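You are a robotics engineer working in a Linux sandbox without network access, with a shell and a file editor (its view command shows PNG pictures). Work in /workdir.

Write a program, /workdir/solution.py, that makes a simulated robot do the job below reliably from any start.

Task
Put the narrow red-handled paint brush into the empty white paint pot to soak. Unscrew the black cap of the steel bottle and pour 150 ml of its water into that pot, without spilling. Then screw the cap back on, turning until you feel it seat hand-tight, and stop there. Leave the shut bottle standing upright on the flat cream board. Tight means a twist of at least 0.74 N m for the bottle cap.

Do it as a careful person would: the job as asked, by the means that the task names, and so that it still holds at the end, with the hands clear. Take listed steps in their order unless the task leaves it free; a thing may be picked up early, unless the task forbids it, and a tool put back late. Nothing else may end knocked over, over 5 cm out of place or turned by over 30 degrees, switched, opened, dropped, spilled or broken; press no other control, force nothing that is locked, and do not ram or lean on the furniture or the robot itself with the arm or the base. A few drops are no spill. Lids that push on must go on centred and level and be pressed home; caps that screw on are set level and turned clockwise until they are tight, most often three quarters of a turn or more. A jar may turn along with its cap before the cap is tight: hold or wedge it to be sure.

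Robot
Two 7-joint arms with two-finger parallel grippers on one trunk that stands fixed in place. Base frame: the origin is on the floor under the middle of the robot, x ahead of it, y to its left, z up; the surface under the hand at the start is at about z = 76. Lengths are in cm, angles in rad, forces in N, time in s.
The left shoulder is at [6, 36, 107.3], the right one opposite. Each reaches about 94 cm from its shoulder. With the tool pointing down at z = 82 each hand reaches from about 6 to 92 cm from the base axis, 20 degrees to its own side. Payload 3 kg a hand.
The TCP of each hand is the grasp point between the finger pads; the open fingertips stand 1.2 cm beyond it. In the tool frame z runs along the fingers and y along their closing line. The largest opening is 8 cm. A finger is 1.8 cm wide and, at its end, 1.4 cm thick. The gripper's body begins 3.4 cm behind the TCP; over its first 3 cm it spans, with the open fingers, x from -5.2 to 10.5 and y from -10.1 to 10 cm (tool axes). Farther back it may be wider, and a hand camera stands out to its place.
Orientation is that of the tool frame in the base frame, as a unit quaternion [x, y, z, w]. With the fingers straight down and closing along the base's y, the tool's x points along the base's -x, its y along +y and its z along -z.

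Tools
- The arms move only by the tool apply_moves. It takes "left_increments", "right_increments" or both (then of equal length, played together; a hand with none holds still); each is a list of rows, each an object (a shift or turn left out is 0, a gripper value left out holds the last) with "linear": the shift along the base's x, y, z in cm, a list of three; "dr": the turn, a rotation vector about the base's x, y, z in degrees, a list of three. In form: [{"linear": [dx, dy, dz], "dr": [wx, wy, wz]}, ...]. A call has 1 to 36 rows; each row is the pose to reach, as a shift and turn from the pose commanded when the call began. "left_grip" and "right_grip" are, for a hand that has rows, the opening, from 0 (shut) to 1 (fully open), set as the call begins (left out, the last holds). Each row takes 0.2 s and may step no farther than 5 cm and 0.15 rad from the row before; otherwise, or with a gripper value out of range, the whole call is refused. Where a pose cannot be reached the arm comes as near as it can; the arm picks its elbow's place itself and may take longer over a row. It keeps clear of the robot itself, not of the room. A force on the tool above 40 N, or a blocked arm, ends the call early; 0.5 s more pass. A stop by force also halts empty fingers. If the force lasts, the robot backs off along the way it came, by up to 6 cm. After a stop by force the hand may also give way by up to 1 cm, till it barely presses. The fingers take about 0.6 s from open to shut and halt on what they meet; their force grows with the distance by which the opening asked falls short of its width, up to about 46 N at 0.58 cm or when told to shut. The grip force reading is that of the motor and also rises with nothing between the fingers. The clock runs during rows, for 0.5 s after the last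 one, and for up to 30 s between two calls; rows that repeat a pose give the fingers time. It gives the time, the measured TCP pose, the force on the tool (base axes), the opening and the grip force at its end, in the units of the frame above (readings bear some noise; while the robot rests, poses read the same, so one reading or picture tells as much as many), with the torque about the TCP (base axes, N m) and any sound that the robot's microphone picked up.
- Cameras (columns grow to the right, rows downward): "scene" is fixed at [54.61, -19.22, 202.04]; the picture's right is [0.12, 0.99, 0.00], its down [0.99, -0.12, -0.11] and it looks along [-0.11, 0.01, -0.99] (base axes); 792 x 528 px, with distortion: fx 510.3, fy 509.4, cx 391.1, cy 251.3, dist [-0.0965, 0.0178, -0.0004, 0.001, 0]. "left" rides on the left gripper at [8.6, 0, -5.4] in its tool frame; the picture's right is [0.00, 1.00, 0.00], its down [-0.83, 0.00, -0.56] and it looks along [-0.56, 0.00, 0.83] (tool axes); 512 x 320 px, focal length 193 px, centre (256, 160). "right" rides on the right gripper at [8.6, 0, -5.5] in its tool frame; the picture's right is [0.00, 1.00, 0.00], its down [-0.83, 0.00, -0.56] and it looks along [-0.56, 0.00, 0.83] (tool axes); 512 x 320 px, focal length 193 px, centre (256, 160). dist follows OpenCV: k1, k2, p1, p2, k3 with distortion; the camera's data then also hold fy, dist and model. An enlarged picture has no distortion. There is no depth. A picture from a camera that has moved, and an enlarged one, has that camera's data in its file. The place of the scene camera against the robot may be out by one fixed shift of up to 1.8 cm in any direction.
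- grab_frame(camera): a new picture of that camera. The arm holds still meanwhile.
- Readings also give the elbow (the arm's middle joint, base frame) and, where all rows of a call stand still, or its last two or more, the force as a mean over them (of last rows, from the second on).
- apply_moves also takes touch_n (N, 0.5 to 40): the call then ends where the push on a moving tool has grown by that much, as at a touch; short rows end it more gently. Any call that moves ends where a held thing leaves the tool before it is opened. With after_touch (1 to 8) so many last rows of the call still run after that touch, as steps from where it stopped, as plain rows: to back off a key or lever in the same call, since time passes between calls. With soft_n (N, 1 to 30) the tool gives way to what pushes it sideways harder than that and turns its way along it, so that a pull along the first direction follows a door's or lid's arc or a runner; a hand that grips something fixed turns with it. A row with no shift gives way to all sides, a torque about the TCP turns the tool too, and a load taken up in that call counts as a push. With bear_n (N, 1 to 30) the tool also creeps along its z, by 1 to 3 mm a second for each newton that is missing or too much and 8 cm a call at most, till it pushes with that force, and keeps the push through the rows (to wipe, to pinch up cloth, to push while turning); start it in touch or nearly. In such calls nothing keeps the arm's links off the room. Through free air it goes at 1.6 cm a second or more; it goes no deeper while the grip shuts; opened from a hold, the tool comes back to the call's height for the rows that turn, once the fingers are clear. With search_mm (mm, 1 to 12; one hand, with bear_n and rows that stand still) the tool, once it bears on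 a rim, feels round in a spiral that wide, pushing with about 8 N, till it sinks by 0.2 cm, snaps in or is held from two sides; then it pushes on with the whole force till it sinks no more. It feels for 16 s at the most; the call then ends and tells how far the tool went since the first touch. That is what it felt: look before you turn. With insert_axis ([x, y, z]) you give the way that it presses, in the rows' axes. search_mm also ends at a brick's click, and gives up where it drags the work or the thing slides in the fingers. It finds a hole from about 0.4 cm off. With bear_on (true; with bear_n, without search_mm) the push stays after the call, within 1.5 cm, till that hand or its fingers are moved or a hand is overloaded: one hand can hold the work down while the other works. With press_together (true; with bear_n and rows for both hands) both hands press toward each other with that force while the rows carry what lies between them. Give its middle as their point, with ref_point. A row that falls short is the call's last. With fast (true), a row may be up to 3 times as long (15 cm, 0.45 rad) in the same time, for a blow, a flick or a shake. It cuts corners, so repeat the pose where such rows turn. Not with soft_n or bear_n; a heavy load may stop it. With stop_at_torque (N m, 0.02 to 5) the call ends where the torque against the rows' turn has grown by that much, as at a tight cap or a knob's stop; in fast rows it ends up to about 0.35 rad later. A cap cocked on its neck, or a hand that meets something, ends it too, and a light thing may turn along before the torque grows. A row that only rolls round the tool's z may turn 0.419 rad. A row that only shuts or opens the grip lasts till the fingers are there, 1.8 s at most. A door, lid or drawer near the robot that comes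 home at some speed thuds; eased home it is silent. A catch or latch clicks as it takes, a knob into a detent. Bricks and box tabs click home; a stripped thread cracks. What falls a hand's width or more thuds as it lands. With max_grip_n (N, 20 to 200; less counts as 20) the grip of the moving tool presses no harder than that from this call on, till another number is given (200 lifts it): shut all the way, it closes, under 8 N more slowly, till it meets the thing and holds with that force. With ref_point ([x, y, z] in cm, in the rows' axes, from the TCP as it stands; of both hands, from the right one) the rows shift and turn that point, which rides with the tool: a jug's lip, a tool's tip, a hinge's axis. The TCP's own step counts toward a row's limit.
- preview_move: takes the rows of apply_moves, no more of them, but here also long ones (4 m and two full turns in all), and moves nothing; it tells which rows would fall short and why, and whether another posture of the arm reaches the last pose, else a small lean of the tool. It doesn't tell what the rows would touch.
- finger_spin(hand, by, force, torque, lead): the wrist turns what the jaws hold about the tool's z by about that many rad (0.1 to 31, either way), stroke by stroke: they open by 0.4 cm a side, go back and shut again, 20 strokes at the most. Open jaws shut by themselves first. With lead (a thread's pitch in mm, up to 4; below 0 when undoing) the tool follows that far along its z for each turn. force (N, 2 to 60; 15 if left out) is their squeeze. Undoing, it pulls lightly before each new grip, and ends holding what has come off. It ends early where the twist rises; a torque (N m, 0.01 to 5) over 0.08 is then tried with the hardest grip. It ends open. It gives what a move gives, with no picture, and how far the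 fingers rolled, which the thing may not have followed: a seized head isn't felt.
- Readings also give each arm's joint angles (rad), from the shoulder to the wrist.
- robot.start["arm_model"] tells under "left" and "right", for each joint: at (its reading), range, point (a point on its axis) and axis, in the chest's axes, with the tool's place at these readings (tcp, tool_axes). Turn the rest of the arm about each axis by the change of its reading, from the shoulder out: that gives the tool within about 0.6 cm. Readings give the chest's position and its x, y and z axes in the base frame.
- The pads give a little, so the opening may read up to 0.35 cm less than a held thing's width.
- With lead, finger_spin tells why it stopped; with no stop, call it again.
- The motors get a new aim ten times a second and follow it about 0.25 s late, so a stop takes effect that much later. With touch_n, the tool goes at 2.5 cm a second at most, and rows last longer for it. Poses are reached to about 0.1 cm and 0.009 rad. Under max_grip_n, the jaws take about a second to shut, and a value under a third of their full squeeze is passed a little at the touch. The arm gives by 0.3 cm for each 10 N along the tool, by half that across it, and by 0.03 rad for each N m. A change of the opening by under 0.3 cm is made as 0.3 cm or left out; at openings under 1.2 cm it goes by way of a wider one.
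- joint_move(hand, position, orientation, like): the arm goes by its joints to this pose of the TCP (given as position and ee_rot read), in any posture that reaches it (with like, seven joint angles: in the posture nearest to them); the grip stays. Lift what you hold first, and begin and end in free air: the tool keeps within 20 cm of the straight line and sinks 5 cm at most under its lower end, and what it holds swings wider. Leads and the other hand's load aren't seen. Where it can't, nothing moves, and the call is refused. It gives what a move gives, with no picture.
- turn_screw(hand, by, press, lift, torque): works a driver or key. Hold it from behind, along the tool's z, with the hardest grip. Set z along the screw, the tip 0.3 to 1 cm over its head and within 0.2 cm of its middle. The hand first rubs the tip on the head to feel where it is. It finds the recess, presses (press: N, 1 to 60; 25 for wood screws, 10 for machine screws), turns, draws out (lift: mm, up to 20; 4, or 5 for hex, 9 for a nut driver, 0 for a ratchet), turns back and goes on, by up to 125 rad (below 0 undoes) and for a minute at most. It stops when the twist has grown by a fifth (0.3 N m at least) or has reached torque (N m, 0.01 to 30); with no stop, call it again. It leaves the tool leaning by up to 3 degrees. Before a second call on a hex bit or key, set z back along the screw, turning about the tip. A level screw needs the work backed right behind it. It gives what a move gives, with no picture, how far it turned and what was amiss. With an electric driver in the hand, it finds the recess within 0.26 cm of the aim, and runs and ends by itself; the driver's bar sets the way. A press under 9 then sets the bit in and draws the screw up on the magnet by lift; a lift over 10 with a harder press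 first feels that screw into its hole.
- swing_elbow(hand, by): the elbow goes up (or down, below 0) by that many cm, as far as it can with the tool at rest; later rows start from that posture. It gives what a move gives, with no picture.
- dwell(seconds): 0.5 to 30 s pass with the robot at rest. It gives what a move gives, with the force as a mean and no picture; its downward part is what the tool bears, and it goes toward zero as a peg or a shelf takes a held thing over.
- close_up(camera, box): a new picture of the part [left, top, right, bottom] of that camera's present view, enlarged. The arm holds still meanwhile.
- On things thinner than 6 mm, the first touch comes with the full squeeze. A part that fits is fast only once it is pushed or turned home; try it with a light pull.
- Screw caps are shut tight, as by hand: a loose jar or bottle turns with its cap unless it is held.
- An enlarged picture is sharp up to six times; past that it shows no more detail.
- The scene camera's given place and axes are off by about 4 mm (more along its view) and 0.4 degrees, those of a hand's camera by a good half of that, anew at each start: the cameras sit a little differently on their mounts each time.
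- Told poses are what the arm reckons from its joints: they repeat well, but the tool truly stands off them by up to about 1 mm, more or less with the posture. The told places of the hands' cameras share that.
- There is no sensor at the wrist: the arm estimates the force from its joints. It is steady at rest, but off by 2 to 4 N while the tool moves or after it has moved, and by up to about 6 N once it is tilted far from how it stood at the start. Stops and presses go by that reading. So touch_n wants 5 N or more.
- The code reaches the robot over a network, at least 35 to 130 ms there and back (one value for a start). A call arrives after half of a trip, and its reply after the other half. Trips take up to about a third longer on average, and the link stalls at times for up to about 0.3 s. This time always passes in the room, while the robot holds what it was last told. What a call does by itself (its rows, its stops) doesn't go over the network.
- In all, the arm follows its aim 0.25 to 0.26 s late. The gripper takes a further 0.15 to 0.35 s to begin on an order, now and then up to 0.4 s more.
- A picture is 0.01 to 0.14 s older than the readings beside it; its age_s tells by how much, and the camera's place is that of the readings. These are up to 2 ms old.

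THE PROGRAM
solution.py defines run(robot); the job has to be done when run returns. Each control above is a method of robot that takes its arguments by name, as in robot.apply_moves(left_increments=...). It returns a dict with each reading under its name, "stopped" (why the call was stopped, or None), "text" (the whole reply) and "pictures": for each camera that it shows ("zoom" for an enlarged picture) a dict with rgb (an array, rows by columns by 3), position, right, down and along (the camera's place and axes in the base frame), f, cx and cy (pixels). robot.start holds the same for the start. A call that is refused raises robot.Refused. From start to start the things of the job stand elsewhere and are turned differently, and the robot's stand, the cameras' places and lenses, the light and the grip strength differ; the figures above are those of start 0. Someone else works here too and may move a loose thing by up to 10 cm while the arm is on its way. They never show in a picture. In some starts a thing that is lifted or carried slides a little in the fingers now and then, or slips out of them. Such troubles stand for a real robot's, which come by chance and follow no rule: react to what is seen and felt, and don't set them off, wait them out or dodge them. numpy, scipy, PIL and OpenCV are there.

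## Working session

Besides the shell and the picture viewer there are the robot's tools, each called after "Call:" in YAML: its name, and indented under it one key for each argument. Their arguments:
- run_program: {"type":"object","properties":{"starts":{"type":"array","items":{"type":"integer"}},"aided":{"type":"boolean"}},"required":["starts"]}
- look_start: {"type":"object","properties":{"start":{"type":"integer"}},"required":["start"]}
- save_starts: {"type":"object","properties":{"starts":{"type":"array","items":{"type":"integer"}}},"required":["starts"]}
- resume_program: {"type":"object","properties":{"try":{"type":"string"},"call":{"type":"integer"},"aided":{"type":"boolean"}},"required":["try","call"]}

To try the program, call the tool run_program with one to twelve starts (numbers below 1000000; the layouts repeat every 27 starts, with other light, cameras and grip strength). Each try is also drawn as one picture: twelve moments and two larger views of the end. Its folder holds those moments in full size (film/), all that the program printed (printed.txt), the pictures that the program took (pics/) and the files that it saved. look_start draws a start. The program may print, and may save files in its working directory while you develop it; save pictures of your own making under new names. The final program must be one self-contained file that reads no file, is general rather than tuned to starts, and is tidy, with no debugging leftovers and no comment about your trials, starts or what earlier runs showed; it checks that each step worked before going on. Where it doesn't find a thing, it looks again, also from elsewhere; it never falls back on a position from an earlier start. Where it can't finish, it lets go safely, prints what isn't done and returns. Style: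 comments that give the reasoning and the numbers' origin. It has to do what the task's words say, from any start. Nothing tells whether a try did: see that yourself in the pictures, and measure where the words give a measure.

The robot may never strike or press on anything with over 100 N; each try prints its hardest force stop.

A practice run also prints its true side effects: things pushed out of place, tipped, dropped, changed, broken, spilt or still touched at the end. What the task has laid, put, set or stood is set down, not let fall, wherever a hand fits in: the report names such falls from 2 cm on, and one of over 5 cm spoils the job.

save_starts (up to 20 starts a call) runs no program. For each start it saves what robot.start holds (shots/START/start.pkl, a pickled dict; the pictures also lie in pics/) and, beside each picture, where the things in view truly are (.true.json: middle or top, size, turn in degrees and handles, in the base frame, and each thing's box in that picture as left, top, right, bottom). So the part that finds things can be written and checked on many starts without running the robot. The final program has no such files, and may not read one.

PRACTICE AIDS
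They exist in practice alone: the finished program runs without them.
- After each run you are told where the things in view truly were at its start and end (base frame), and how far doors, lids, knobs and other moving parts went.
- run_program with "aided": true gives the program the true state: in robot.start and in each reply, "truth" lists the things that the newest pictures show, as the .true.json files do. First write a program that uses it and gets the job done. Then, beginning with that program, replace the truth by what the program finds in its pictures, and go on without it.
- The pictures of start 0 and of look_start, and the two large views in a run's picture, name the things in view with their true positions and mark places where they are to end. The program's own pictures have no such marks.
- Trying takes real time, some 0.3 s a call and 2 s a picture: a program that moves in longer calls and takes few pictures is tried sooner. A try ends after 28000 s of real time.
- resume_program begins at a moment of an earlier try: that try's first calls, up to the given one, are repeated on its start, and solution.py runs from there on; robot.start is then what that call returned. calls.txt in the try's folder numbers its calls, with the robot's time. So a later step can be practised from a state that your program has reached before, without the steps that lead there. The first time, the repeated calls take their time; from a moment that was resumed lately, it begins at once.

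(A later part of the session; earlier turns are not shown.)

```bash
cd /workdir; cat src/10_base.py src/50_hand.py
```

```text
"""Put the red brush into the pot, pour 150 ml from the bottle, shut it and stand it on the board.

One hand holds the bottle from the side and pours by rolling its wrist. The other works the cap
from above and, during the pour, reads the water level in the pot with its camera. Every thing
is found in pictures and looked at again just before it is touched; every motion is first played
through on a model of the arms and the table. Lengths are in cm, angles in rad, forces in N.
"""
import cv2
import numpy as np
from scipy import ndimage, optimize
from scipy.spatial.transform import Rotation

UP = np.array([0.0, 0.0, 1.0])
FLAT = np.array([1.0, 1.0, 0.0])
TABLE = 76.0

# Shapes of the things, measured in rectified close-ups. Heights count from a thing's foot.
BOARD_HALF = np.array([10.0, 14.0])
BOARD_TOP = 1.2
POT_HEIGHT, POT_RIM, POT_FOOT = 12.0, 6.72, 5.65     # outer radii at the rim and at the foot
POT_FLOOR, POT_FLOOR_RADIUS = 0.7, 5.4
BOTTLE_RADIUS, SHOULDER = 3.28, 17.5
NECK_RADIUS, NECK_FOOT, MOUTH, BORE = 2.08, 19.5, 23.8, 1.8
CAP_RADIUS, CAP_FOOT, CAP_BAND, CAP_TOP = 2.5, 22.2, 24.3, 26.7
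SPOUT_RADIUS, LUG_REACH = 0.76, 3.7                  # a thin loop stands out of the cap's band
# Along the brush, from its middle toward the bristles.
BRUSH_HALF, FERRULE, BRISTLES = 10.85, 1.8, 5.2
BRUSH_LEVEL = 0.75                                   # height of its axis as it lies
HANDLE_WIDTH = ([-10.85, -9.0, -7.0, -2.0, 0.0, 1.8], [0.55, 0.9, 1.0, 0.78, 1.1, 1.25])  # halves
CLUTTER = 13.5                                       # the tallest other things: paint tins, 13.1

# The planner's grid over the table.
CELL = 1.5
GRID = [np.arange(4, 128, CELL), np.arange(-96, 96, CELL), TABLE + np.arange(0, 60, CELL)]

# A hand's camera in the tool frame: its place and, as columns, its right, down and along.
CAMERA_PLACE = np.array([8.6, 0.0, -5.4])
CAMERA_AXES = np.array([[0.0, -0.827, -0.562], [1.0, 0.0, 0.0], [0.0, -0.562, 0.827]])


class GiveUp(Exception):
    """A step cannot be done."""


# ---------------------------------------------------------------------------------- geometry

def norm(v):
    return np.linalg.norm(v, axis=-1)


def unit(v):
    v = np.asarray(v, float)
    return v / np.maximum(norm(v), 1e-9)[..., None]


def heading(angle):
    angle = np.asarray(angle, float)
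    return np.stack([np.cos(angle), np.sin(angle), 0 * angle], -1)


def bearing(v):
    return np.arctan2(v[..., 1], v[..., 0])


def wrap(angle):
    return (angle + np.pi) % (2 * np.pi) - np.pi


def turn(axis, angle):
    return Rotation.from_rotvec(np.asarray(axis, float) * angle).as_matrix()


def turn_between(start, end):
    """The rotation vector, in the base frame, that takes one orientation to another."""
    return Rotation.from_matrix(end @ np.swapaxes(start, -1, -2)).as_rotvec()


def frame(z, x):
    """The orientation with this z axis and with its x axis as near to the given one as can be."""
    z = unit(z)
    x = unit(x - z * (z @ x))
    return np.column_stack([x, np.cross(z, x), z])


def sideways(angle):
    """Tool level and pointing along a bearing, camera on top."""
    return frame(heading(angle), UP)


def downward(angle):
    """Tool straight down, its camera looking along a bearing."""
    return frame(-UP, -heading(angle))


def on_table(xy, height=0.0):
    return np.array([xy[0], xy[1], TABLE + height])


def circle(count):
    return heading(np.arange(count) * 2 * np.pi / count)


def mesh(*axes):
    return np.stack(np.meshgrid(*axes, indexing="ij"), -1).reshape(-1, len(axes))


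def segment_distance(points, a, b):
    along = np.clip((points - a) @ (b - a) / ((b - a) @ (b - a)), 0, 1)
    return norm(points - a - along[..., None] * (b - a))


def cylinder_distance(points, centre, radius, top):
    """Signed distance from an upright cylinder that stands on the table."""
    out, above = norm((points - centre)[..., :2]) - radius, points[..., 2] - top
    inside = np.minimum(np.maximum(out, above), 0)
    return np.hypot(np.maximum(out, 0), np.maximum(above, 0)) + inside


def between(poses, step, swing):
    """Poses filled in along straight legs, at most step and swing apart; the first is left out."""
    filled = []
    for (p0, r0), (p1, r1) in zip(poses, poses[1:]):
        spin = turn_between(r0, r1)
        count = int(np.ceil(max(norm(p1 - p0) / step, norm(spin) / swing, 1e-6)))
        filled += [(p0 + (p1 - p0) * t, turn(spin, t) @ r0) for t in np.arange(1, count + 1) / count]
    return filled


def camera_pose(eye, target, roll):
    """The tool pose that puts a hand's camera at eye, aimed at target, with the bottom of its
    picture toward the bearing roll."""
    along = unit(target - eye)
    right = unit(np.cross(heading(roll) - 0.3 * UP, along))
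    tool = np.column_stack([right, np.cross(along, right), along]) @ CAMERA_AXES.T
    tool = Rotation.from_matrix(tool).as_matrix()
    return eye - tool @ CAMERA_PLACE, tool


# ------------------------------------------------------------------------------------- hands

NOTHING = np.zeros((0, 3))
# Corners of a shut finger on the tool's +y side, with a little to spare.
FINGER = np.array([[x, y, z] for x in (-1.0, 1.05)
                   for y, z in ((-0.15, 1.25), (1.55, 1.25), (-0.15, -0.9), (1.4, -3.6), (3.6, -3.6))])


class Hand:
    """Commands and readings of one arm."""

    def __init__(self, robot, name, readings):
        self.robot, self.name, self.readings = robot, name, readings
        self.arm = Arm(robot.start, name)
        self.other = None
        self.load = NOTHING                # points of what it holds, in the tool frame
        self.mount = np.zeros(3)           # error of its camera's told place, in the tool frame
        self.cloth = None                  # the cloth's tone in its camera
        self.aim = self.pose               # rows count from the pose last commanded

    def reading(self, key):
        return np.array(self.readings[f"{self.name}_{key}"], float)

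    @property
    def pose(self):
        return self.reading("position"), Rotation.from_quat(self.reading("ee_rot")).as_matrix()

    @property
    def joints(self):
        return self.reading("joint angles")

    @property
    def width(self):
        return float(self.reading("grip_width"))

    def call(self, control, **arguments):
        reply = getattr(self.robot, control)(**arguments)
        self.readings.update({key: value for key, value in reply.items() if key != "pictures"})
        return reply

    def rows(self, poses, **options):
        """Play poses as rows, 0.2 s each. Tells whether they ran to their end."""
        for first in range(0, len(poses), 36):
            chunk = poses[first:first + 36]
            place, tool = self.aim
            rows = [{"linear": (p - place).tolist(), "dr": np.degrees(turn_between(tool, r)).tolist()}
                    for p, r in chunk]
            reply = self.call("apply_moves", **{f"{self.name}_increments": rows}, **options)
            place, tool = self.aim = chunk[-1]
            # Under the loads of this job the arm gives by less than 1 cm and 0.08 rad.
            astray = norm(self.pose[0] - place) > 1.0 or norm(turn_between(self.pose[1], tool)) > 0.08
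            if reply["stopped"] or astray or "bear_n" in options or "out of reach" in reply["text"]:
                self.aim = self.pose
            if reply["stopped"] or astray:
                return False
        return True

    def glide(self, *poses, step=3.0, swing=0.12, **options):
        """Go through poses on straight legs, by step and swing to the row."""
        return self.rows(between([self.aim, *poses], step, swing), **options)

    def shift(self, offset, **options):
        return self.glide((self.aim[0] + offset, self.aim[1]), **options)

    def feel(self, offset, force=6.0):
        """Creep until something is touched; tells whether it was. Stops come 0.25 s late, which
        at 0.15 cm to the row adds some 10 N."""
        return not self.shift(offset, step=0.15, touch_n=force)

    def grip(self, opening):
        """Set the opening in cm; asked for 0, the fingers squeeze what they meet at full force."""
        self.rows([self.aim] * 3, **{f"{self.name}_grip": opening / 8.0})
        return self.width

    def release(self, opening=8.0):
        self.load = NOTHING
        if abs(self.width - opening) > 0.2:
            self.grip(opening)

    def wait(self, seconds):
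        self.call("dwell", seconds=float(seconds))

    def swing_to(self, joints):
        """Go straight through joint space, in pieces so short that the robot takes no other way."""
        start = self.joints
        count = int(np.ceil((np.abs(joints - start).max() - 0.02) / 0.9))
        if not count:
            return True
        postures = start + np.outer(np.arange(1, count + 1) / count, joints - start)
        for posture, place, tool in zip(postures, *self.arm.poses(postures)):
            try:
                reply = self.call("joint_move", hand=self.name, position=place.tolist(),
                                  orientation=Rotation.from_matrix(tool).as_quat().tolist(),
                                  like=posture.tolist())
            except self.robot.Refused:
                return False
            self.aim = self.pose
            if reply["stopped"] or np.abs(self.joints - posture).max() > 0.3:
                return False
        return True

    def view(self, picture, bare=False):
        """A picture of its camera, rid of the mount's error and, unless bare, of the robot."""
        view, (place, tool) = View(picture), self.pose
        view.eye += tool @ self.mount
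        if not bare:
            for side in (-1, 1):
                view.hide(place + (FINGER + [0, self.width / 2, 0]) * [1, side, 1] @ tool.T)
            view.hide(place + box_shell([-3, -10, -3.7], [1.8, 10, -3.6], 20) @ tool.T)
            view.hide(place + self.load @ tool.T)
            view.hide_balls(*self.other.bulk())
        return view if self.cloth is None else view.classify(self.cloth)

    def picture(self):
        return self.call("grab_frame", camera=self.name)["pictures"][self.name]

    def look(self, bare=False):
        return self.view(self.picture(), bare)

    def zoom(self, point, radius):
        """An enlarged picture that just holds a ball round a point; six times at the most."""
        place, tool = self.pose
        across, down, depth = (tool.T @ (point - place) - CAMERA_PLACE - self.mount) @ CAMERA_AXES
        depth = max(depth, 1.0)
        middle = np.array([256, 160]) + 193 * np.array([across, down]) / depth
        stretch = np.hypot(1, down / depth)              # things look larger off the middle
        half = 5 * np.clip(np.ceil(193 * radius * stretch / depth / 5), 6, 32) * np.array([1.6, 1])
        middle = np.round(np.clip(middle, half, [512, 320] - half))
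        box = np.round(np.concatenate([middle - half, middle + half])).astype(int).tolist()
        return self.view(self.call("close_up", camera=self.name, box=box)["pictures"]["zoom"], bare=True)

    def hull(self, opening=None, load=None):
        """Points on the gripper, its fingers and its load, in the tool frame."""
        half = (self.width if opening is None else opening) / 2
        fingers = [[x, s * (half + out), z] for x in (-0.9, 0.9) for s in (-1, 1)
                   for out, z in ((1.4, 0.2), (2.2, -1.8))]
        return np.vstack([GRIPPER, fingers, self.load if load is None else load])

    def bulk(self, joints=None, load=None):
        """Balls, as centres and radii, that cover the arm with its gripper and load."""
        joints = np.atleast_2d(self.joints if joints is None else joints)
        local = np.vstack([[[0, y, -7, 4.6] for y in (-7, -2.4, 2.4, 7)], [8.2, 0, -6.4, 3.2],
                           [[0, y, -1.2, 2.0] for y in (-4.6, 4.6)],
                           np.insert(self.load if load is None else load, 3, 0.5, axis=1)])
        places, tools = self.arm.poses(joints)
        centres = np.concatenate([self.arm.balls(joints),
                                  places[:, None] + local[:, :3] @ np.swapaxes(tools, 1, 2)], 1)
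        return centres.reshape(-1, 3), np.tile(np.append(self.arm.radii, local[:, 3]), len(joints))
```

```bash
cd /workdir; cat src/78_bottle.py
```

```text
# -------------------------------------------------------------------------------- the bottle

PITCH = 0.42              # by which the cap rises in a turn
FREE_RISE = 0.45          # how much higher than when tight the cap rests once it is undone


class BottleWork:
    """Opens the bottle, pours, shuts it and puts it away. The holder has the bottle, the turner
    the cap. While the cap is worked the bottle stands on the table, which keeps it upright."""

    def __init__(self, bench):
        self.bench, self.world = bench, bench.world
        self.holder = self.turner = None
        self.stand = None                  # the holder's pose with the bottle on the table
        self.cap_angle = self.cap_place = self.cap_joints = None
        self.poured = 0.0

    # ---- planning

    def grips(self, hand, foot, most):
        """Ways to take the bottle from the side, as (cost, bearing, first and last joints)."""
        planner = Planner(hand, self.world, skip=["bottle"], hull=hand.hull(8.0, NOTHING))
        ways = planner.enter([approach_path(foot, angle) for angle in BEARINGS], seeds=12, most=most)
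        return [(cost, BEARINGS[index], first, last) for cost, index, first, last in ways]

    def carrier(self, hand, load, other=None):
        return Planner(hand, self.world, skip=["bottle"], hull=hand.hull(6.5, load), other=other)

    def turns(self, hand, foot, angles, holder_bulk, costs=0.0):
        planner = Planner(hand, self.world, skip=["bottle"], hull=hand.hull(8.0, NOTHING), other=holder_bulk)
        ways = planner.enter([cap_path(foot, angle) for angle in angles], costs, seeds=10)
        return [(cost, angles[index], first, last) for cost, index, first, last in ways]

    def pours(self, hand, joints, other):
        """Ways to pour, from the bottle held in this posture, as (cost, toward, hand side, path)."""
        pot, start = self.world.foot("pot"), [part[0] for part in hand.arm.poses(joints[None])]
        options = [(toward, side, height) for toward in BEARINGS for side in (-1, 1) for height in CARRY_HEIGHTS
                   if abs(wrap(toward + side * np.pi / 2 - bearing(start[1][:, 2]))) < 2.4]
        paths = [carry_path(start, pour_pose(pot, toward, side, 0.0), height)
                 + [pour_pose(pot, toward, side, tilt) for tilt in TILTS[1:]] for toward, side, height in options]
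        _, costs = self.carrier(hand, OPEN_BOTTLE, other).follow(joints, paths)
        costs += [0.02 * height + 0.15 * norm(turn_between(start[1], path[3][1]))
                  for (_, _, height), path in zip(options, paths)]
        return [(costs[k], *options[k][:2], paths[k]) for k in np.argsort(costs) if np.isfinite(costs[k])]

    def watches(self, hand, joints, toward, path):
        """Postures from which the turner sees into the pot and is clear of the holder's whole way."""
        postures = [joints]
        for pose in path:
            postures.append(hand.arm.solve(pose[0][None], pose[1][None], postures[-1][None], 8)[0][0])
        planner = Planner(hand.other, self.world, skip=["bottle"], hull=hand.other.hull(5.0, HELD_CAP),
                          other=hand.bulk(np.array(postures[1:]), OPEN_BOTTLE[::3]), margin=2.5)
        pot, poses, costs = self.world.foot("pot"), [], []
        in_the_way = [np.concatenate(parts) for parts in
                      zip(hand.bulk(np.array(postures[-3:]), OPEN_BOTTLE), brush_balls(self.world))]
        for side, reach in mesh(toward + np.linspace(-2.1, 2.1, 13), [34, 42]):
            eye = watch_point(pot, side, reach)
            seen = unhidden(far_wall(pot, eye, [0.0, 2.0], 20), eye, *in_the_way).all(0).mean()
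            for roll in (0, np.pi / 2, np.pi, -np.pi / 2) if seen > 0.4 else ():
                poses.append(watch_pose(pot, side, roll, reach))
                # The cap is better not held right over the pot, in case it should slip.
                costs.append(3 * (1 - seen) + 0.04 * (reach - 34) + 0.1 * max(12 - norm((poses[-1][0] - pot)[:2]), 0))
        return planner.enter([[pose] for pose in poses], costs, seeds=4) if poses else []

    def plan_pour(self, hand, joints, other):
        for cost, toward, side, path in self.pours(hand, joints, other)[:4]:
            watches = self.watches(hand, joints, toward, path)
            if watches:
                return cost + watches[0][0], toward, side, path, [way[2] for way in watches[:3]]
        return None

    def plan_hold(self, foot):
        """(holder, bearing, posture to begin from) of a grip that serves the cap and the pour."""
        for hand in (self.bench.right, self.bench.left):
            if not self.turns(hand.other, foot, BEARINGS[::3], (NOTHING, [])):
                continue
            options = []
            for cost, angle, first, last in self.grips(hand, foot, 14):
                turns = self.turns(hand.other, foot, BEARINGS[::3], hand.bulk(last, NOTHING))
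                pour = turns and self.plan_pour(hand, last, (NOTHING, []))
                if pour:
                    options.append((cost + turns[0][0] + pour[0], hand, angle, first))
                if len(options) >= 5:
                    break
            if options:
                return min(options, key=lambda option: option[0])[1:]
        return None

    def plan_carry(self, hand, joints, foot, load):
        """(cost, path) to stand the held bottle at a place and draw the open hand back, or None."""
        start = [part[0] for part in hand.arm.poses(joints[None])]
        angles = bearing(start[1][:, 2]) + np.linspace(-2.8, 2.8, 17)
        options = [(angle, height) for angle in angles for height in CARRY_HEIGHTS]
        paths = [carry_path(start, side_grip(foot + UP, angle), height) for angle, height in options]
        ends, costs = self.carrier(hand, load).follow(joints, paths)
        good = np.flatnonzero(np.isfinite(costs))
        if not len(good):
            return None
        backs = [approach_path(foot, options[k][0])[::-1] for k in good]
        costs = costs[good] + self.carrier(hand, NOTHING).follow(ends[good], backs)[1]
        costs += [0.02 * options[k][1] + 0.15 * abs(options[k][0] - angles[8]) for k in good]
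        return (costs.min(), paths[good[costs.argmin()]]) if np.isfinite(costs.min()) else None

    # ---- holding and carrying

    def take(self, hand, angle, joints):
        """Look twice on the way in, since the bottle may have been moved meanwhile."""
        hand.release()
        if not Planner(hand, self.world).travel(joints):
            return False
        back = hand.aim
        for stage in (1, 2):
            if self.bench.locate("bottle", hand) > 2.5:
                hand.glide(back)
                return False
            pose = approach_path(self.world.foot("bottle"), angle)[stage]
            arrived = hand.glide(pose, step=2.0) if stage == 1 else hand.glide(pose, step=0.4, touch_n=6.0)
        if arrived and abs(hand.grip(0.0) - 2 * BOTTLE_RADIUS) < 0.5:
            hand.load = SHUT_BOTTLE
            self.holder, self.turner, self.stand = hand, hand.other, hand.aim
            del self.world.poses["bottle"]
            return True
        hand.release()
        hand.glide(back)
        return False

    def holds_bottle(self):
        return self.holder is not None and abs(self.holder.width - 2 * BOTTLE_RADIUS) < 0.5

    def held_foot(self):
        place, tool = self.holder.pose
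        return place + SHORT * tool[:, 2] - GRIP_HEIGHT * tool[:, 0]

    def set_down(self, path):
        """Go along a path that ends 1 cm over a surface and feel for that surface."""
        hand = self.holder
        above = path[-1][0] + 1.5 * UP, path[-1][1]
        if not (hand.glide(*path[:-1], above, step=2.5, swing=0.1) and self.holds_bottle()):
            return False
        return hand.feel(-4 * UP) and self.holds_bottle()

    def let_go(self):
        hand = self.holder
        self.world.poses["bottle"] = self.held_foot() * FLAT
        self.holder = None
        hand.release()
        place, tool = hand.aim
        hand.glide(*approach_path(self.world.foot("bottle") + (place[2] - TABLE - GRIP_HEIGHT + 0.2) * UP,
                                  bearing(tool[:, 2]))[1::-1], step=1.5)

    def move_to(self, foot):
        """Take the shut bottle, if it is not held yet, stand it at a place and let go of it."""
        plan = self.holder and self.plan_carry(self.holder, self.holder.joints, foot, SHUT_BOTTLE)
        if not plan:
            if self.holder:
                self.let_go()
            options = []
            for hand in self.bench.hands:
                for cost, angle, first, last in self.grips(hand, self.world.foot("bottle"), 10):
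                    plan = self.plan_carry(hand, last, foot, SHUT_BOTTLE)
                    options += [(cost + plan[0], hand, angle, first)] if plan else []
            if not options or not self.take(*min(options, key=lambda option: option[0])[1:]):
                return False
            plan = self.plan_carry(self.holder, self.holder.joints, foot, SHUT_BOTTLE)
        done = bool(plan) and self.set_down(plan[1])
        self.let_go()
        return done

    def find_again(self):
        for hand in self.bench.hands:
            self.bench.park(hand)
        if np.isinf(self.bench.locate("bottle", self.bench.right)):
            self.bench.survey(["bottle"])

    def hold(self):
        """Take hold of the bottle, after bringing it to where both hands can work if need be."""
        for _ in range(6):
            self.find_again()
            self.bench.locate("pot", self.bench.left)
            foot = self.world.foot("bottle")
            plan = self.plan_hold(foot)
            if plan and self.take(*plan):
                return
            if not plan:
                spots = self.world.free_spots(9.0, ["bottle"])
                reach = np.array([norm((spots - hand.arm.shoulder)[:, :2]) for hand in self.bench.hands])
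                spots = spots[np.argsort(np.abs(reach - 58).max(0) + 0.1 * norm(spots - foot))][:30:3]
                spot = next((spot for spot in spots if self.plan_hold(spot)), None)
                if spot is None:
                    raise GiveUp("there is no place where both hands can work on the bottle")
                self.move_to(spot)
        raise GiveUp("cannot take hold of the bottle")

    # ---- the cap

    def over_cap(self, angles, costs=0.0):
        hand, foot = self.turner, self.held_foot()
        for _, angle, joints, _ in self.turns(hand, foot, angles, self.holder.bulk(load=NOTHING), costs)[:3]:
            if Planner(hand, self.world).travel(joints):
                return angle
        raise GiveUp("the cap is out of reach")

    def see_cap(self):
        """The bottle's foot as the turner finds it, and the lug's bearing. Between two pictures
        the hand turns by half a turn, so that its camera's errors cancel."""
        hand, foot = self.turner, self.held_foot()
        angle = self.over_cap(BEARINGS, 0.4 * np.abs(wrap(BEARINGS)))
        views = [hand.zoom(foot + CAP_BAND * UP, 5.5)]
        self.twist(hand.aim[0], angle, angle + np.pi, swing=0.4)
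        views.append(hand.zoom(foot + CAP_BAND * UP, 5.5))
        feet, scores = zip(*[refine_cap(view, foot) for view in views])
        contrast = sum(np.maximum(lug_contrast(view, seen), 0) for view, seen in zip(views, feet))
        LOG('cap', foot, feet, scores, np.degrees(LUG_BEARINGS[contrast.argmax()]), contrast.max(), TRUE.get('steel bottle'))
        return np.mean(feet, 0) if min(scores) > 0.4 else foot, LUG_BEARINGS[contrast.argmax()]

    def unscrew(self):
        hand = self.turner
        hand.release()
        foot, lug = self.see_cap()
        for _ in range(3):
            # The fingers close square to the camera's bearing, and must miss the lug.
            off = np.tile([0, -0.35, 0.35, -0.7, 0.7], 2)
            angle = self.over_cap(lug + off + np.repeat([0, np.pi], 5), np.abs(off))
            above, grip = cap_path(foot, angle)[:2]
            hand.glide(above, (grip[0] + 3 * UP, grip[1]), step=2.0)
            if hand.glide(grip, step=0.4, touch_n=8.0) and abs(hand.grip(0.0) - 2 * CAP_RADIUS) < 0.25:
                break
            hand.release()
            hand.glide(above)
            lug = angle + np.pi / 2
        else:
            raise GiveUp("cannot grip the cap")
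        for stroke in range(8):
            rise = min(stroke * PITCH / 2, FREE_RISE)
            if stroke:
                self.regrip(grip[0] + rise * UP, angle + np.pi, angle)
            self.twist(grip[0] + rise * UP, angle, angle + 0.4, swing=0.05)
            self.twist(grip[0] + rise * UP, angle + 0.4, angle + np.pi, rise=min(PITCH / 2, FREE_RISE - rise))
            # A cap that is still on its thread would take the bottle along, against the holder.
            if stroke >= 2:
                self.cap_place, self.cap_angle = hand.aim[0], angle
                if not hand.feel(1.5 * UP, 8.0):
                    hand.load, self.holder.load = HELD_CAP, OPEN_BOTTLE
                    hand.shift(6.5 * UP, step=1.0)
                    self.cap_joints = hand.joints
                    hand.look(); LOG('mouth', find_mouth(hand.zoom(foot + MOUTH * UP, 3.5), foot + MOUTH * UP), foot)
                    return
        raise GiveUp("the cap does not come off")

    def twist(self, place, start, end, rise=0.0, swing=0.14, **options):
        shares = np.array([0.5, 1.0])
        poses = [(place + share * rise * UP, downward(start + share * (end - start))) for share in shares]
        return self.turner.glide(*poses, swing=swing, **options)

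    def regrip(self, place, start, end):
        """The open fingers pass over the lug, not round it: they would clear it by 2 mm only."""
        hand = self.turner
        hand.grip(8.0)
        hand.glide((place + 2.5 * UP, downward(start)), step=1.3)
        self.twist(place + 2.5 * UP, start, end, swing=0.4)
        hand.glide((place, downward(end)), step=1.0)
        hand.grip(0.0)


    def screw_on(self):
        hand = self.turner
        place, angle = self.cap_place, self.cap_angle
        if not Planner(hand, self.world).travel(self.cap_joints):
            raise GiveUp("the cap cannot be brought back to the bottle")
        hand.look(); LOG('mouth', find_mouth(hand.zoom(self.held_foot() + MOUTH * UP, 3.5), self.held_foot() + MOUTH * UP), self.held_foot())
        hand.glide((place + 2 * UP, downward(angle + np.pi)), step=1.5)
        hand.feel(-3 * UP)
        LOG('cap seat', hand.pose[0] - place)
        hand.load, self.holder.load = NOTHING, SHUT_BOTTLE
        for stroke in range(8):
            if stroke:
                self.regrip(place * FLAT + hand.pose[0] * UP, angle, angle + np.pi)
            if not self.twist(hand.aim[0], angle + np.pi, angle, swing=0.04, bear_n=6.0, stop_at_torque=0.3):
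                break
        for _ in range(30):
            hand.wait(0.6)
            LOG('tighten', stroke, bearing(-hand.pose[1][:, 0]) - angle, hand.reading('moment')[2], self.holder.reading('moment')[2])
            if hand.reading("moment")[2] > 1.05:
                break
            hand.glide((hand.aim[0], turn(UP, -0.015) @ hand.aim[1]))
        hand.look()
        hand.release()
        LOG('released', hand.reading('moment')[2], self.holder.reading('moment')[2])
        hand.shift(9 * UP, step=2.0)

    # ---- the water

    def pour(self):
        hand, watcher = self.holder, self.turner
        plan = self.plan_pour(hand, hand.joints, (NOTHING, []))
        if plan is None:
            raise GiveUp("the pot is out of reach")
        _, toward, side, path, watches = plan
        if not any(Planner(watcher, self.world).travel(joints) for joints in watches):
            raise GiveUp("cannot look into the pot")
        self.bench.locate("pot", watcher)
        gauge = Gauge(watcher, self.world)
        pot = gauge.foot * FLAT + TABLE * UP
        LOG('gauge', gauge.foot, gauge.score, gauge.in_sight.mean(), toward, side)
        tilt = TILTS[2]

        def tip_to(goal, swing):
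            nonlocal tilt
            steps = np.linspace(tilt, goal, int(abs(goal - tilt) / 0.1) + 2)[1:]
            tilt = goal
            return hand.glide(*[pour_pose(pot, toward, side, step) for step in steps], step=2.5, swing=swing)

        hand.glide(*path[:6], step=2.5, swing=0.1)
        history = []
        while not DRY:
            now, volume = self.holder.readings["time"], gauge.read()
            history.append((now, volume))
            times, volumes = np.array(history[-4:]).T
            rate = max(np.polyfit(times, volumes, 1)[0], 0) if len(times) > 1 else 0.0
            LOG('pour', now, round(np.degrees(tilt), 1), round(volume, 1), round(rate, 1))
            if volume + 1.1 * rate > WANTED or tilt >= TILTS[-1]:
                break
            wanted = np.clip((WANTED - volume) / 3, SLOWEST, 18)
            yields = max((capacity(tilt) - capacity(tilt + 0.04)) / 0.04, 750)
            tip_to(min(tilt + max(2 * wanted - rate, 0) / yields, TILTS[-1]), 0.06)
        if not DRY:
            tip_to(max(tilt - 0.25, TILTS[2]), 0.13)
            for _ in range(3):
                LOG('calm', self.holder.readings["time"], gauge.read())
                hand.wait(0.7)
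        tip_to(TILTS[2], 0.1)
        hand.glide(*path[4:2:-1], step=2.5, swing=0.1)
        LOG('final', gauge.read())
        self.path, self.toward, self.side = path, toward, side

    def put_back(self):
        hand = self.holder
        LOG('down', self.set_down([*self.path[2::-1], (self.stand[0] + UP, self.stand[1])]), hand.pose[0] - self.stand[0])
        hand.grip(2 * BOTTLE_RADIUS + 0.8)
        hand.glide(self.stand)
        hand.grip(0.0)

    def put_away(self):
        bench = self.bench
        bench.park(self.turner)
        bench.locate("board", self.turner)
        LOG('moved', self.move_to(on_table(self.world.poses["board"], BOARD_TOP)))
        for hand in bench.hands:
            bench.park(hand)
```

```bash
cd /workdir; cat src/70_job.py src/74_moves.py src/76_gauge.py; cat dev/log.py dev/t4.py dev/t3.py
```

```text
# ------------------------------------------------------------------------ keeping an eye on it

# Lowest scores that count as found. Other things on the table fit these outlines less well.
SURE = {"pot": 0.5, "bottle": 0.55, "board": 0.58, "brush": 0.68}


class Bench:
    """The two hands, the cameras and what they have found."""

    def __init__(self, robot):
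        readings = dict(robot.start)
        self.left, self.right = self.hands = [Hand(robot, name, readings) for name in ("left", "right")]
        self.left.other, self.right.other = self.right, self.left
        self.world = World([hand.arm.shoulder for hand in self.hands])
        self.scene_cloth = None
        views = [self.scene(robot.start["pictures"]["scene"])]
        views += [hand.view(robot.start["pictures"][hand.name]) for hand in self.hands]
        tones = [view.cloth_tone() for view in views]
        views = [view.classify(tone) for view, tone in zip(views, tones) if tone is not None]
        self.edge = table_edges(views)[0] if views else 25.0

    def scene(self, picture=None):
        view = View(picture or self.left.call("grab_frame", camera="scene")["pictures"]["scene"])
        view.doubt = 1.5
        for hand in self.hands:
            view.hide_balls(*hand.bulk())
        return view if self.scene_cloth is None else view.classify(self.scene_cloth)

    def go(self, hand, poses, costs=0.0):
        """Bring a hand to the best of these poses by a free way. Tells whether it got there."""
        planner = Planner(hand, self.world)
        ways = planner.enter([[pose] for pose in poses], costs)
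        return any(planner.travel(joints) for _, _, joints, _ in ways[:3])

    def park(self, hand, variant=0):
        """High up on its own side, where its camera has the table in view. From over the front
        edge, tall things show against the cloth and not against the pale floor."""
        ahead, aside = [(4, 32), (22, 14), (12, 52)][variant % 3]
        side = hand.arm.side
        poses = [camera_pose(np.array([min(self.edge + ahead, 58) + more, side * aside - 4, 134]),
                             np.array([self.edge + 36, side * aside * 0.7 - 4, TABLE]), 0.0)
                 for more in (0, 5, 10)]
        return self.go(hand, poses, [0, 1, 2])

    def survey(self, things):
        """Find things anywhere on the table and map the rest of it, with both hands empty."""
        for variant in range(3):
            views = []
            for hand in self.hands:
                self.park(hand, variant)
            for hand in self.hands:
                picture = hand.picture()
                if hand.cloth is None:
                    error, score = camera_error(View(picture), *hand.pose)
                    hand.mount = error if score > 0.35 else hand.mount
                    hand.cloth = hand.view(picture).cloth_tone()
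                views += [hand.view(picture)] if hand.cloth is not None else []
            view = self.scene()
            self.scene_cloth = view.cloth_tone() if self.scene_cloth is None else self.scene_cloth
            views += [view.classify(self.scene_cloth)] if self.scene_cloth is not None else []
            found = {thing: find(thing, views) for thing in things} if views else {}
            found = {thing: pose for thing, (pose, score) in found.items() if score > SURE[thing]}
            self.world.poses.update(found)
            things = [thing for thing in things if thing not in found]
            if views and (not variant or found):
                self.map_clutter(views)
            if not things:
                return
        raise GiveUp(f"cannot see the {' or the '.join(things)}")

    def map_clutter(self, views):
        poses = self.world.poses
        flat = {"board": mesh([-11, 11], [-15, 15], [0, 1.2]), "brush": mesh([-12, 12], [-2, 2], [0, 1.5])}
        heights = clutter_heights(views, [laid(flat[thing], poses[thing]) for thing in flat if thing in poses])
        cells = mesh(GRID[0], GRID[1]).reshape(*heights.shape, 2)
        for thing, radius in (("pot", POT_RIM + 2.5), ("bottle", BOTTLE_RADIUS + 3.5)):
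            if thing in poses:
                heights[norm(cells - poses[thing][:2]) < radius] = 0
        self.edge, back = table_edges(views)
        heights[GRID[0] < self.edge + 3] = 0
        heights[GRID[0] > max(back, self.edge + 65) + 3] = 99        # the wall behind the table
        self.world.set_heights(heights)

    def locate(self, thing, hand):
        """Look at a thing again, with this hand's camera and, if that won't do, with the others.
        Gives how far it is from where it was thought to be; infinite if it is not seen."""
        old, views = self.world.poses[thing], []
        for look in (hand.look, hand.other.look, self.scene):
            views.append(look())
            pose, score = find(thing, views, old)
            if score > SURE[thing]:
                self.world.poses[thing] = pose
                swung = 8 * abs(wrap(pose[2] - old[2])) if thing == "brush" else 0
                return norm((pose - old)[:2]) + swung
        return np.inf


# ------------------------------------------------------------------- ways of moving the bottle

# The bottle is held from the side near its centre of mass, with the camera on top. The TCP stays
# 0.35 cm short of its axis, which leaves 0.5 cm between the bottle and the palm.
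GRIP_HEIGHT, SHORT = 9.0, 0.35
CAP_GRIP = 23.8           # as low on the cap's band as the palm over its spout allows, less 0.4
BEARINGS = np.arange(18) * np.pi / 9


def side_grip(foot, angle):
    return foot + GRIP_HEIGHT * UP - SHORT * heading(angle), sideways(angle)


def held_bottle(profile):
    """Points on the held bottle in the tool frame. Its lowest 1.5 cm are left out, as these
    are meant to touch."""
    heights = np.linspace(1.5, profile[0][-1], 13)
    place, tool = side_grip(np.zeros(3), 0.0)
    return (lathe(zip(np.interp(heights, *profile), heights), 8) - place) @ tool


OPEN_BOTTLE = held_bottle(([SHOULDER, NECK_FOOT, MOUTH], [BOTTLE_RADIUS, NECK_RADIUS, NECK_RADIUS]))
SHUT_BOTTLE = held_bottle(([CAP_BAND, CAP_TOP], [BOTTLE_RADIUS, 1.0]))
HELD_CAP = (CAP[::4] - CAP_GRIP * UP) @ downward(0.0)


def approach_path(foot, angle):
    place, tool = side_grip(foot, angle)
    return [(place - back * tool[:, 2] + up * UP, tool) for back, up in ((13, 4), (7, 0), (0, 0))]


def carry_path(start, goal, height):
    """Up, over and down with the bottle upright and its foot at that height. The pose halfway
    settles which way round the hand turns."""
    top = (TABLE + GRIP_HEIGHT + height) * UP
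    halfway = turn(turn_between(start[1], goal[1]), 0.5) @ start[1]
    return [(start[0] * FLAT + top, start[1]), ((start[0] + goal[0]) / 2 * FLAT + top, halfway),
            (goal[0] * FLAT + top, goal[1]), goal]


CARRY_HEIGHTS = (4.0, 11.0, 20.0)        # over the board, the hand over the pot, over everything


def cap_path(foot, angle):
    """Down onto the cap, a little clockwise (for the last of the tightening) and half a turn back."""
    place = foot + CAP_GRIP * UP
    turned = [(place, downward(angle + share * np.pi)) for share in (0, -0.1, 0.5, 1)]
    return [(place + 9 * UP, downward(angle))] + turned


def tipped_bottle(lip, toward, hand_side, tilt):
    """The tool pose that has the bottle tipped toward a bearing, with its lip at a place."""
    axis = np.cos(tilt) * UP + np.sin(tilt) * heading(toward)
    down = np.cos(tilt) * heading(toward) - np.sin(tilt) * UP
    tool = frame(heading(toward + hand_side * np.pi / 2), axis)
    return lip - NECK_RADIUS * down - (MOUTH - GRIP_HEIGHT) * axis - SHORT * tool[:, 2], tool


def lip_height(back, tilt):
    """The least height of the lip at which bottle and gripper stay 2 cm off the pot, 4 off the table."""
    for height in np.arange(POT_HEIGHT + 2, 45, 0.25):
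        place, tool = tipped_bottle(np.array([-back, 0, height]), 0.0, 1, tilt)
        points = place + np.vstack([GRIPPER, OPEN_BOTTLE]) @ tool.T
        if cylinder_distance(points, np.zeros(3), POT_RIM, POT_HEIGHT).min() > 2 and points[:, 2].min() > 4:
            return height


# The lip's way. Even a full bottle holds its water up to 50 degrees. While the lip is high it
# stays short of the pot's middle, as the stream curves forward. Near level the whole neck is over
# the pot, so that what runs back along it drips in too.
TILTS = np.radians([0, 25, 50, 60, 70, 80, 90, 106])
LIP_BACK = [17.0, 10.0, 3.0, 2.5, 1.5, -0.5, -0.5, -0.5]
LIP_HEIGHT = [lip_height(back, tilt) for back, tilt in zip(LIP_BACK, TILTS)]


def pour_pose(pot, toward, hand_side, tilt):
    lip = pot - np.interp(tilt, TILTS, LIP_BACK) * heading(toward) + np.interp(tilt, TILTS, LIP_HEIGHT) * UP
    return tipped_bottle(lip, toward, hand_side, tilt)


def watch_point(pot, side, reach):
    """From 26 degrees off the pot's axis the foot of half its wall shows over the near rim."""
    return pot + reach * (0.44 * heading(side) + 0.9 * UP)


def watch_pose(pot, side, roll, reach):
    """The camera is aimed so that the pot shows above the held cap, in the upper part of the picture."""
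    eye = watch_point(pot, side, reach)
    along = unit(pot + 5 * UP - eye)
    down = unit(np.cross(along, np.cross(heading(side + roll) - 0.3 * UP, along)))
    return camera_pose(eye, eye + along + 0.25 * down, side + roll)


# ------------------------------------------------------------------------ measuring the water

WANTED = 150.0            # ml
POT_TAPER = 0.09          # by which the pot's inner radius grows with height


def capacity(tilt):
    """What the bottle can hold at a tilt, in ml: its inside below the lip, in cubes of 2.5 mm."""
    points = mesh(*[np.arange(-3.125, 3.2, 0.25)] * 2, np.arange(0.4, MOUTH, 0.25))
    radius = np.interp(points[:, 2], [SHOULDER, NECK_FOOT], [BOTTLE_RADIUS, NECK_RADIUS]) - 0.2
    points = points[norm(points[:, :2]) < radius] - [BORE, 0, MOUTH]
    return (points[:, 2] * np.cos(tilt) < points[:, 0] * np.sin(tilt)).sum() * 0.25 ** 3


def pot_volume(level):
    top = POT_FLOOR_RADIUS + POT_TAPER * level
    return np.pi / 3 * level * (POT_FLOOR_RADIUS ** 2 + POT_FLOOR_RADIUS * top + top ** 2)


def far_wall(pot, eye, levels, count):
    """Points on the pot's wall opposite a camera. Below level 0 they run on over the floor."""
    ways = heading(bearing(pot - eye) + np.linspace(-1.1, 1.1, count))
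    levels = np.asarray(levels)[:, None, None]
    radii = POT_FLOOR_RADIUS + levels * np.where(levels > 0, POT_TAPER, 0.7)
    return pot + radii * ways + (POT_FLOOR + np.maximum(levels, 0)) * UP


def unhidden(points, eye, centres, radii):
    """Which points a camera sees past these balls."""
    rays = unit(points - eye)
    along = rays @ (centres - eye).T
    return (norm(centres - eye) ** 2 - along ** 2 > radii ** 2).all(-1)


def brush_balls(world):
    tip, end = world.handle + world.foot("pot")
    return np.linspace(tip, end, 20), np.full(20, 1.6)


class Gauge:
    """Reads the water in the pot with a camera that stands still.

    The far wall is unrolled into a strip, level against bearing. Water is lighter and bluer than
    the shaded wall, so the strip drops at the water line, where that of the empty pot does not."""

    STEP = 0.02
    LEVELS = np.arange(-1.0, 4.0, STEP)

    def __init__(self, hand, world):
        view = hand.zoom(world.foot("pot") + 8 * UP, 10.0)
        self.hand, (self.foot, self.score) = hand, refine_pot(view, world.foot("pot"))
        self.points = far_wall(self.foot, view.eye, self.LEVELS, 180)
        in_sight = unhidden(far_wall(self.foot, view.eye, [0.0, 2.0], 30), view.eye, *brush_balls(world))
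        self.in_sight = in_sight.all(0)
        self.empty = self.strip()

    def strip(self):
        view = self.hand.zoom(self.points[0].mean(0), 6.0)
        colours = np.log(view.sample(view.rgb, self.points) + 4)
        tones = colours.mean(2) + colours[..., 2] - colours[..., 0]
        tones = np.nan_to_num(tones.reshape(len(self.LEVELS), 30, 6).mean(2)[:, self.in_sight])
        return tones - np.median(tones[self.LEVELS > 3.0])             # the exposure varies

    def read(self):
        """The volume in ml; 0 while the floor is still mostly dry."""
        strip = self.strip()
        change = strip - self.empty
        if np.median(change[(self.LEVELS > -0.5) & (self.LEVELS < 0)]) < 0.2:
            return 0.0
        drops = -ndimage.gaussian_filter1d([strip, change], 4, axis=1, order=1, mode="nearest").max(0)
        # Waves bend the line by up to 4 mm. Its rough level is settled first, by all bearings.
        votes = ndimage.maximum_filter1d(np.clip(drops, 0, 0.04), 10, axis=0).mean(1)
        rough = self.LEVELS[ndimage.gaussian_filter1d(votes, 6).argmax()]
        near = np.abs(self.LEVELS - rough) < 0.4
        levels = np.sort(self.LEVELS[near][drops[near].argmax(0)])
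        quarter = len(levels) // 4
        return pot_volume(max(levels[quarter:len(levels) - quarter].mean(), 0.0))


# ---- dev logging (goes to log.txt in the run folder)
import pickle,time as _time
_F=[None]; _T0=_time.time(); DRY=False; SLOWEST=5
def LOG(*a):
    if _F[0] is None: _F[0]=open('log.txt','w')
    print(*a,file=_F[0],flush=True)
np.set_printoptions(precision=2,suppress=True,linewidth=200)
_call=Hand.call
_N=[0]; TRUE={}
_NAMES=dict(pot='paint pot',bottle='steel bottle',board='sample board',brush='narrow paint brush',cap='bottle cap')
def _logged(self,control,**a):
    try: r=_call(self,control,**a)
    except self.robot.Refused as e:
        _N[0]+=1; LOG('REFUSED',control,self.name,e); raise
    _N[0]+=1; h=self.name
    TRUE.update({t['name']:t for t in r.get('truth',[])})
    if control not in('grab_frame','close_up'):
        extra=[l for l in r['text'].split('\n') if not l.startswith(('left_','right_','chest','time','left joints','right joints','stops so far'))]
        opt={k:v for k,v in a.items() if k not in('position','orientation','like','hand') and 'increments' not in k}
        LOG(f"#{_N[0]} {control[:5]} t{r.get('time')} R{int(_time.time()-_T0)} {h[0]}",r.get(h+'_position'),'F',r.get(h+'_ft_force'),'M',r.get(h+'_moment'),'w',r.get(h+'_grip_width'),'q',np.round(r.get(h+'_joint angles'),2).tolist(),opt or '',*(extra and ['!!']+extra))
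        for hh in (self,):
            for nm in ('steel bottle','bottle cap','narrow paint brush'):
                t=[t for t in r.get('truth',[]) if t['name']==nm]
                if t and len(hh.load) and norm(np.array(t[0]['centre'])-hh.pose[0])<10: LOG('    held',nm[-6:],hh.pose[1].T@(t[0]['centre']-hh.pose[0]),'tilt',t[0].get('tilt'),round(np.degrees(np.arccos(min(1,np.abs(hh.pose[1][2,[0,2]]).max())))))
    else: LOG(f"#{_N[0]} pic {a.get('camera')} R{int(_time.time()-_T0)}")
    return r
Hand.call=_logged
_find=find
def find(thing,views,near=None):
    p,s=_find(thing,views,near); t=TRUE.get(_NAMES[thing])
    LOG('  find',thing,len(views),p,round(s,2),*(['err',p[:2]-t['centre'][:2],round(np.degrees(wrap(p[2]-np.radians(t['yaw']))),1) if thing=='brush' else ''] if t and p is not None else []))
    return p,s
def _trace(cls,*names):
    for n in names:
        def mk(f,n=n):
            def g(*a,**k):
                t=_time.process_time(); r=f(*a,**k); s=repr(r).replace('\n',' ').replace('array','').replace('np.float64','').replace('  ',' ')
                LOG(f'  <{n} {_time.process_time()-t:.1f}s',s[:170]); return r
            return g
        if isinstance(cls,dict): cls[n]=mk(cls[n])
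        else: setattr(cls,n,mk(getattr(cls,n)))
Hand.__repr__=lambda s:s.name
_trace(globals(),'camera_error','find_leaning_brush','table_edges')
_trace(BrushWork,'plan','pick','put_in','lay_down')
_trace(BottleWork,'plan_hold','take','set_down','move_to','over_cap')
def save_state(B,name,W=None):
    w=W and {k:(v.name if isinstance(v,Hand) else v) for k,v in vars(W).items() if k not in('bench','world','gauge')}
    pickle.dump(dict(n=_N[0],world=vars(B.world),edge=B.edge,scene=B.scene_cloth,w=w,hands=[{k:v for k,v in vars(h).items() if k not in('robot','other','readings','arm')} for h in B.hands]),open(name+'.pkl','wb')); LOG('STATE',name,_N[0])
def load_state(robot,path):
    S=pickle.load(open(path,'rb')); n=int(path.split('_start')[1].split('/')[0])
    st=pickle.load(open(path.rsplit('/',1)[0]+'/start.pkl','rb')); rd=dict(st); rd.update(robot.start)
    class Rb:
        start=st
        def __getattr__(s,k): return getattr(robot,k)
    B=Bench.__new__(Bench); B.left,B.right=B.hands=[Hand(Rb(),k,rd) for k in('left','right')]; B.left.other,B.right.other=B.right,B.left
    B.world=World.__new__(World); vars(B.world).update(S['world']); B.edge=S['edge']; B.scene_cloth=S['scene']; _N[0]=S['n']
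    for h,d in zip(B.hands,S['hands']): vars(h).update(d)
    W=BottleWork(B)
    for k,v in (S['w'] or {}).items(): setattr(W,k,getattr(B,v) if isinstance(v,str) and v in('left','right') else v)
    pickle.dump(st,open('start.pkl','wb'))
    return B,W
_init=Bench.__init__
def _init2(self,robot):
    pickle.dump({k:v for k,v in robot.start.items() if k!='pictures'},open('start.pkl','wb')); _init(self,robot)
Bench.__init__=_init2
def dump(W):
    H,w=W.holder,W.world; pot=w.foot('pot'); P=W.carrier(H,OPEN_BOTTLE)
    opts=[pot+d*heading(a)+z*UP for d in (19,24) for a in BEARINGS for z in (0,6)]
    paths=[[(H.aim[0]+14*UP,H.aim[1]),(pour_pose(o,W.toward,W.side,0)[0]*FLAT+(H.aim[0][2]+14)*UP,H.aim[1])]+[pour_pose(o,W.toward,W.side,t) for t in TILTS[1:]] for o in opts]
    for p in paths: p.append((p[-1][0]+6*UP,pour_pose(pot,W.toward,W.side,np.radians(122))[1]))
    _,c=P.follow(H.joints,paths); c+=[3*(segment_distance(pot,o,o+14*heading(W.toward))<13) for o in opts]; k=c.argmin(); LOG('dump',c[k],opts[k])
    a=H.aim; H.glide(*paths[k],step=3,swing=0.14); H.wait(3); H.glide(*paths[k][-2::-1],a,step=3,swing=0.14)
def more_views(W):
    T,w=W.turner,W.world; pot=w.foot('pot')
    eye=T.pose[0]+T.pose[1]@CAMERA_PLACE; s=bearing(eye-pot)
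    for d in (1.0,-1.0,2.2):
        if W.bench.go(T,[watch_pose(pot,s+d,r,38) for r in (0,1.57,3.14,-1.57)]):
            g=Gauge(T,w); g.empty=np.zeros_like(g.empty)-np.where(g.LEVELS<0,1,0)[:,None]*0; st=g.strip()
            dr=-ndimage.gaussian_filter1d(st,4,axis=0,order=1).mean(1); dr[g.LEVELS<0.5]=0
            LOG('view',d,g.foot,g.score,g.in_sight.mean(),pot_volume(g.LEVELS[dr.argmax()]))
def run(robot):
    global SLOWEST,DRY
    B=Bench(robot); DRY=MODE!='A'
    try:
        B.survey(["pot","bottle","board","brush"]); BrushWork(B).run(); save_state(B,'brush')
        W=BottleWork(B); W.hold(); save_state(B,'hold',W); W.unscrew(); save_state(B,'open',W)
        W.pour(); save_state(B,'poured',W)
        try:
            if MODE=='A': more_views(W)
            if MODE in 'AB': B.park(W.turner); dump(W)
        except Exception as e: LOG('EXC',repr(e))
        W.put_back(); save_state(B,'back',W); W.screw_on(); save_state(B,'shut',W); W.put_away()
    except GiveUp as e: print('GIVEUP',e)
MODE='A'
def run(robot):
    B,W=load_state(robot,'/workdir/runs/018_start5/pour.pkl')
    H,T=W.holder,W.turner; pot=B.world.foot('pot'); _,toward,side,path,ws=W.plan
    LOG(toward,side,T.pose,pot,B.world.handle)
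    P=Planner(T,B.world)
    eye=T.pose[0]+T.pose[1]@CAMERA_PLACE; s=bearing(eye-pot)
    def wp(off,roll,reach):
        eye = pot + reach * (np.sin(off) * heading(s) + np.cos(off) * UP)
        along = unit(pot + 5 * UP - eye)
        down = unit(np.cross(along, np.cross(heading(s + roll) - 0.3 * UP, along)))
        return camera_pose(eye, eye + along + 0.25 * down, s + roll)
    LOG(s,wp(0.56,np.pi,34))
    T.glide(wp(0.42,np.pi,38))
    T.zoom(pot+5*UP,7)
    H.glide(*[pour_pose(pot,toward,side,np.radians(a)) for a in (60,70,78)],step=2,swing=0.06)
    for a in (80,82,84,85,86,87,88,89,90,91,92):
        H.glide(pour_pose(pot,toward,side,np.radians(a)),swing=0.01)
        H.wait(3)
        LOG('tilt',a,np.degrees(np.arccos(H.pose[1][2,0])))
        T.zoom(pot+5*UP,7)
    T.look()
```

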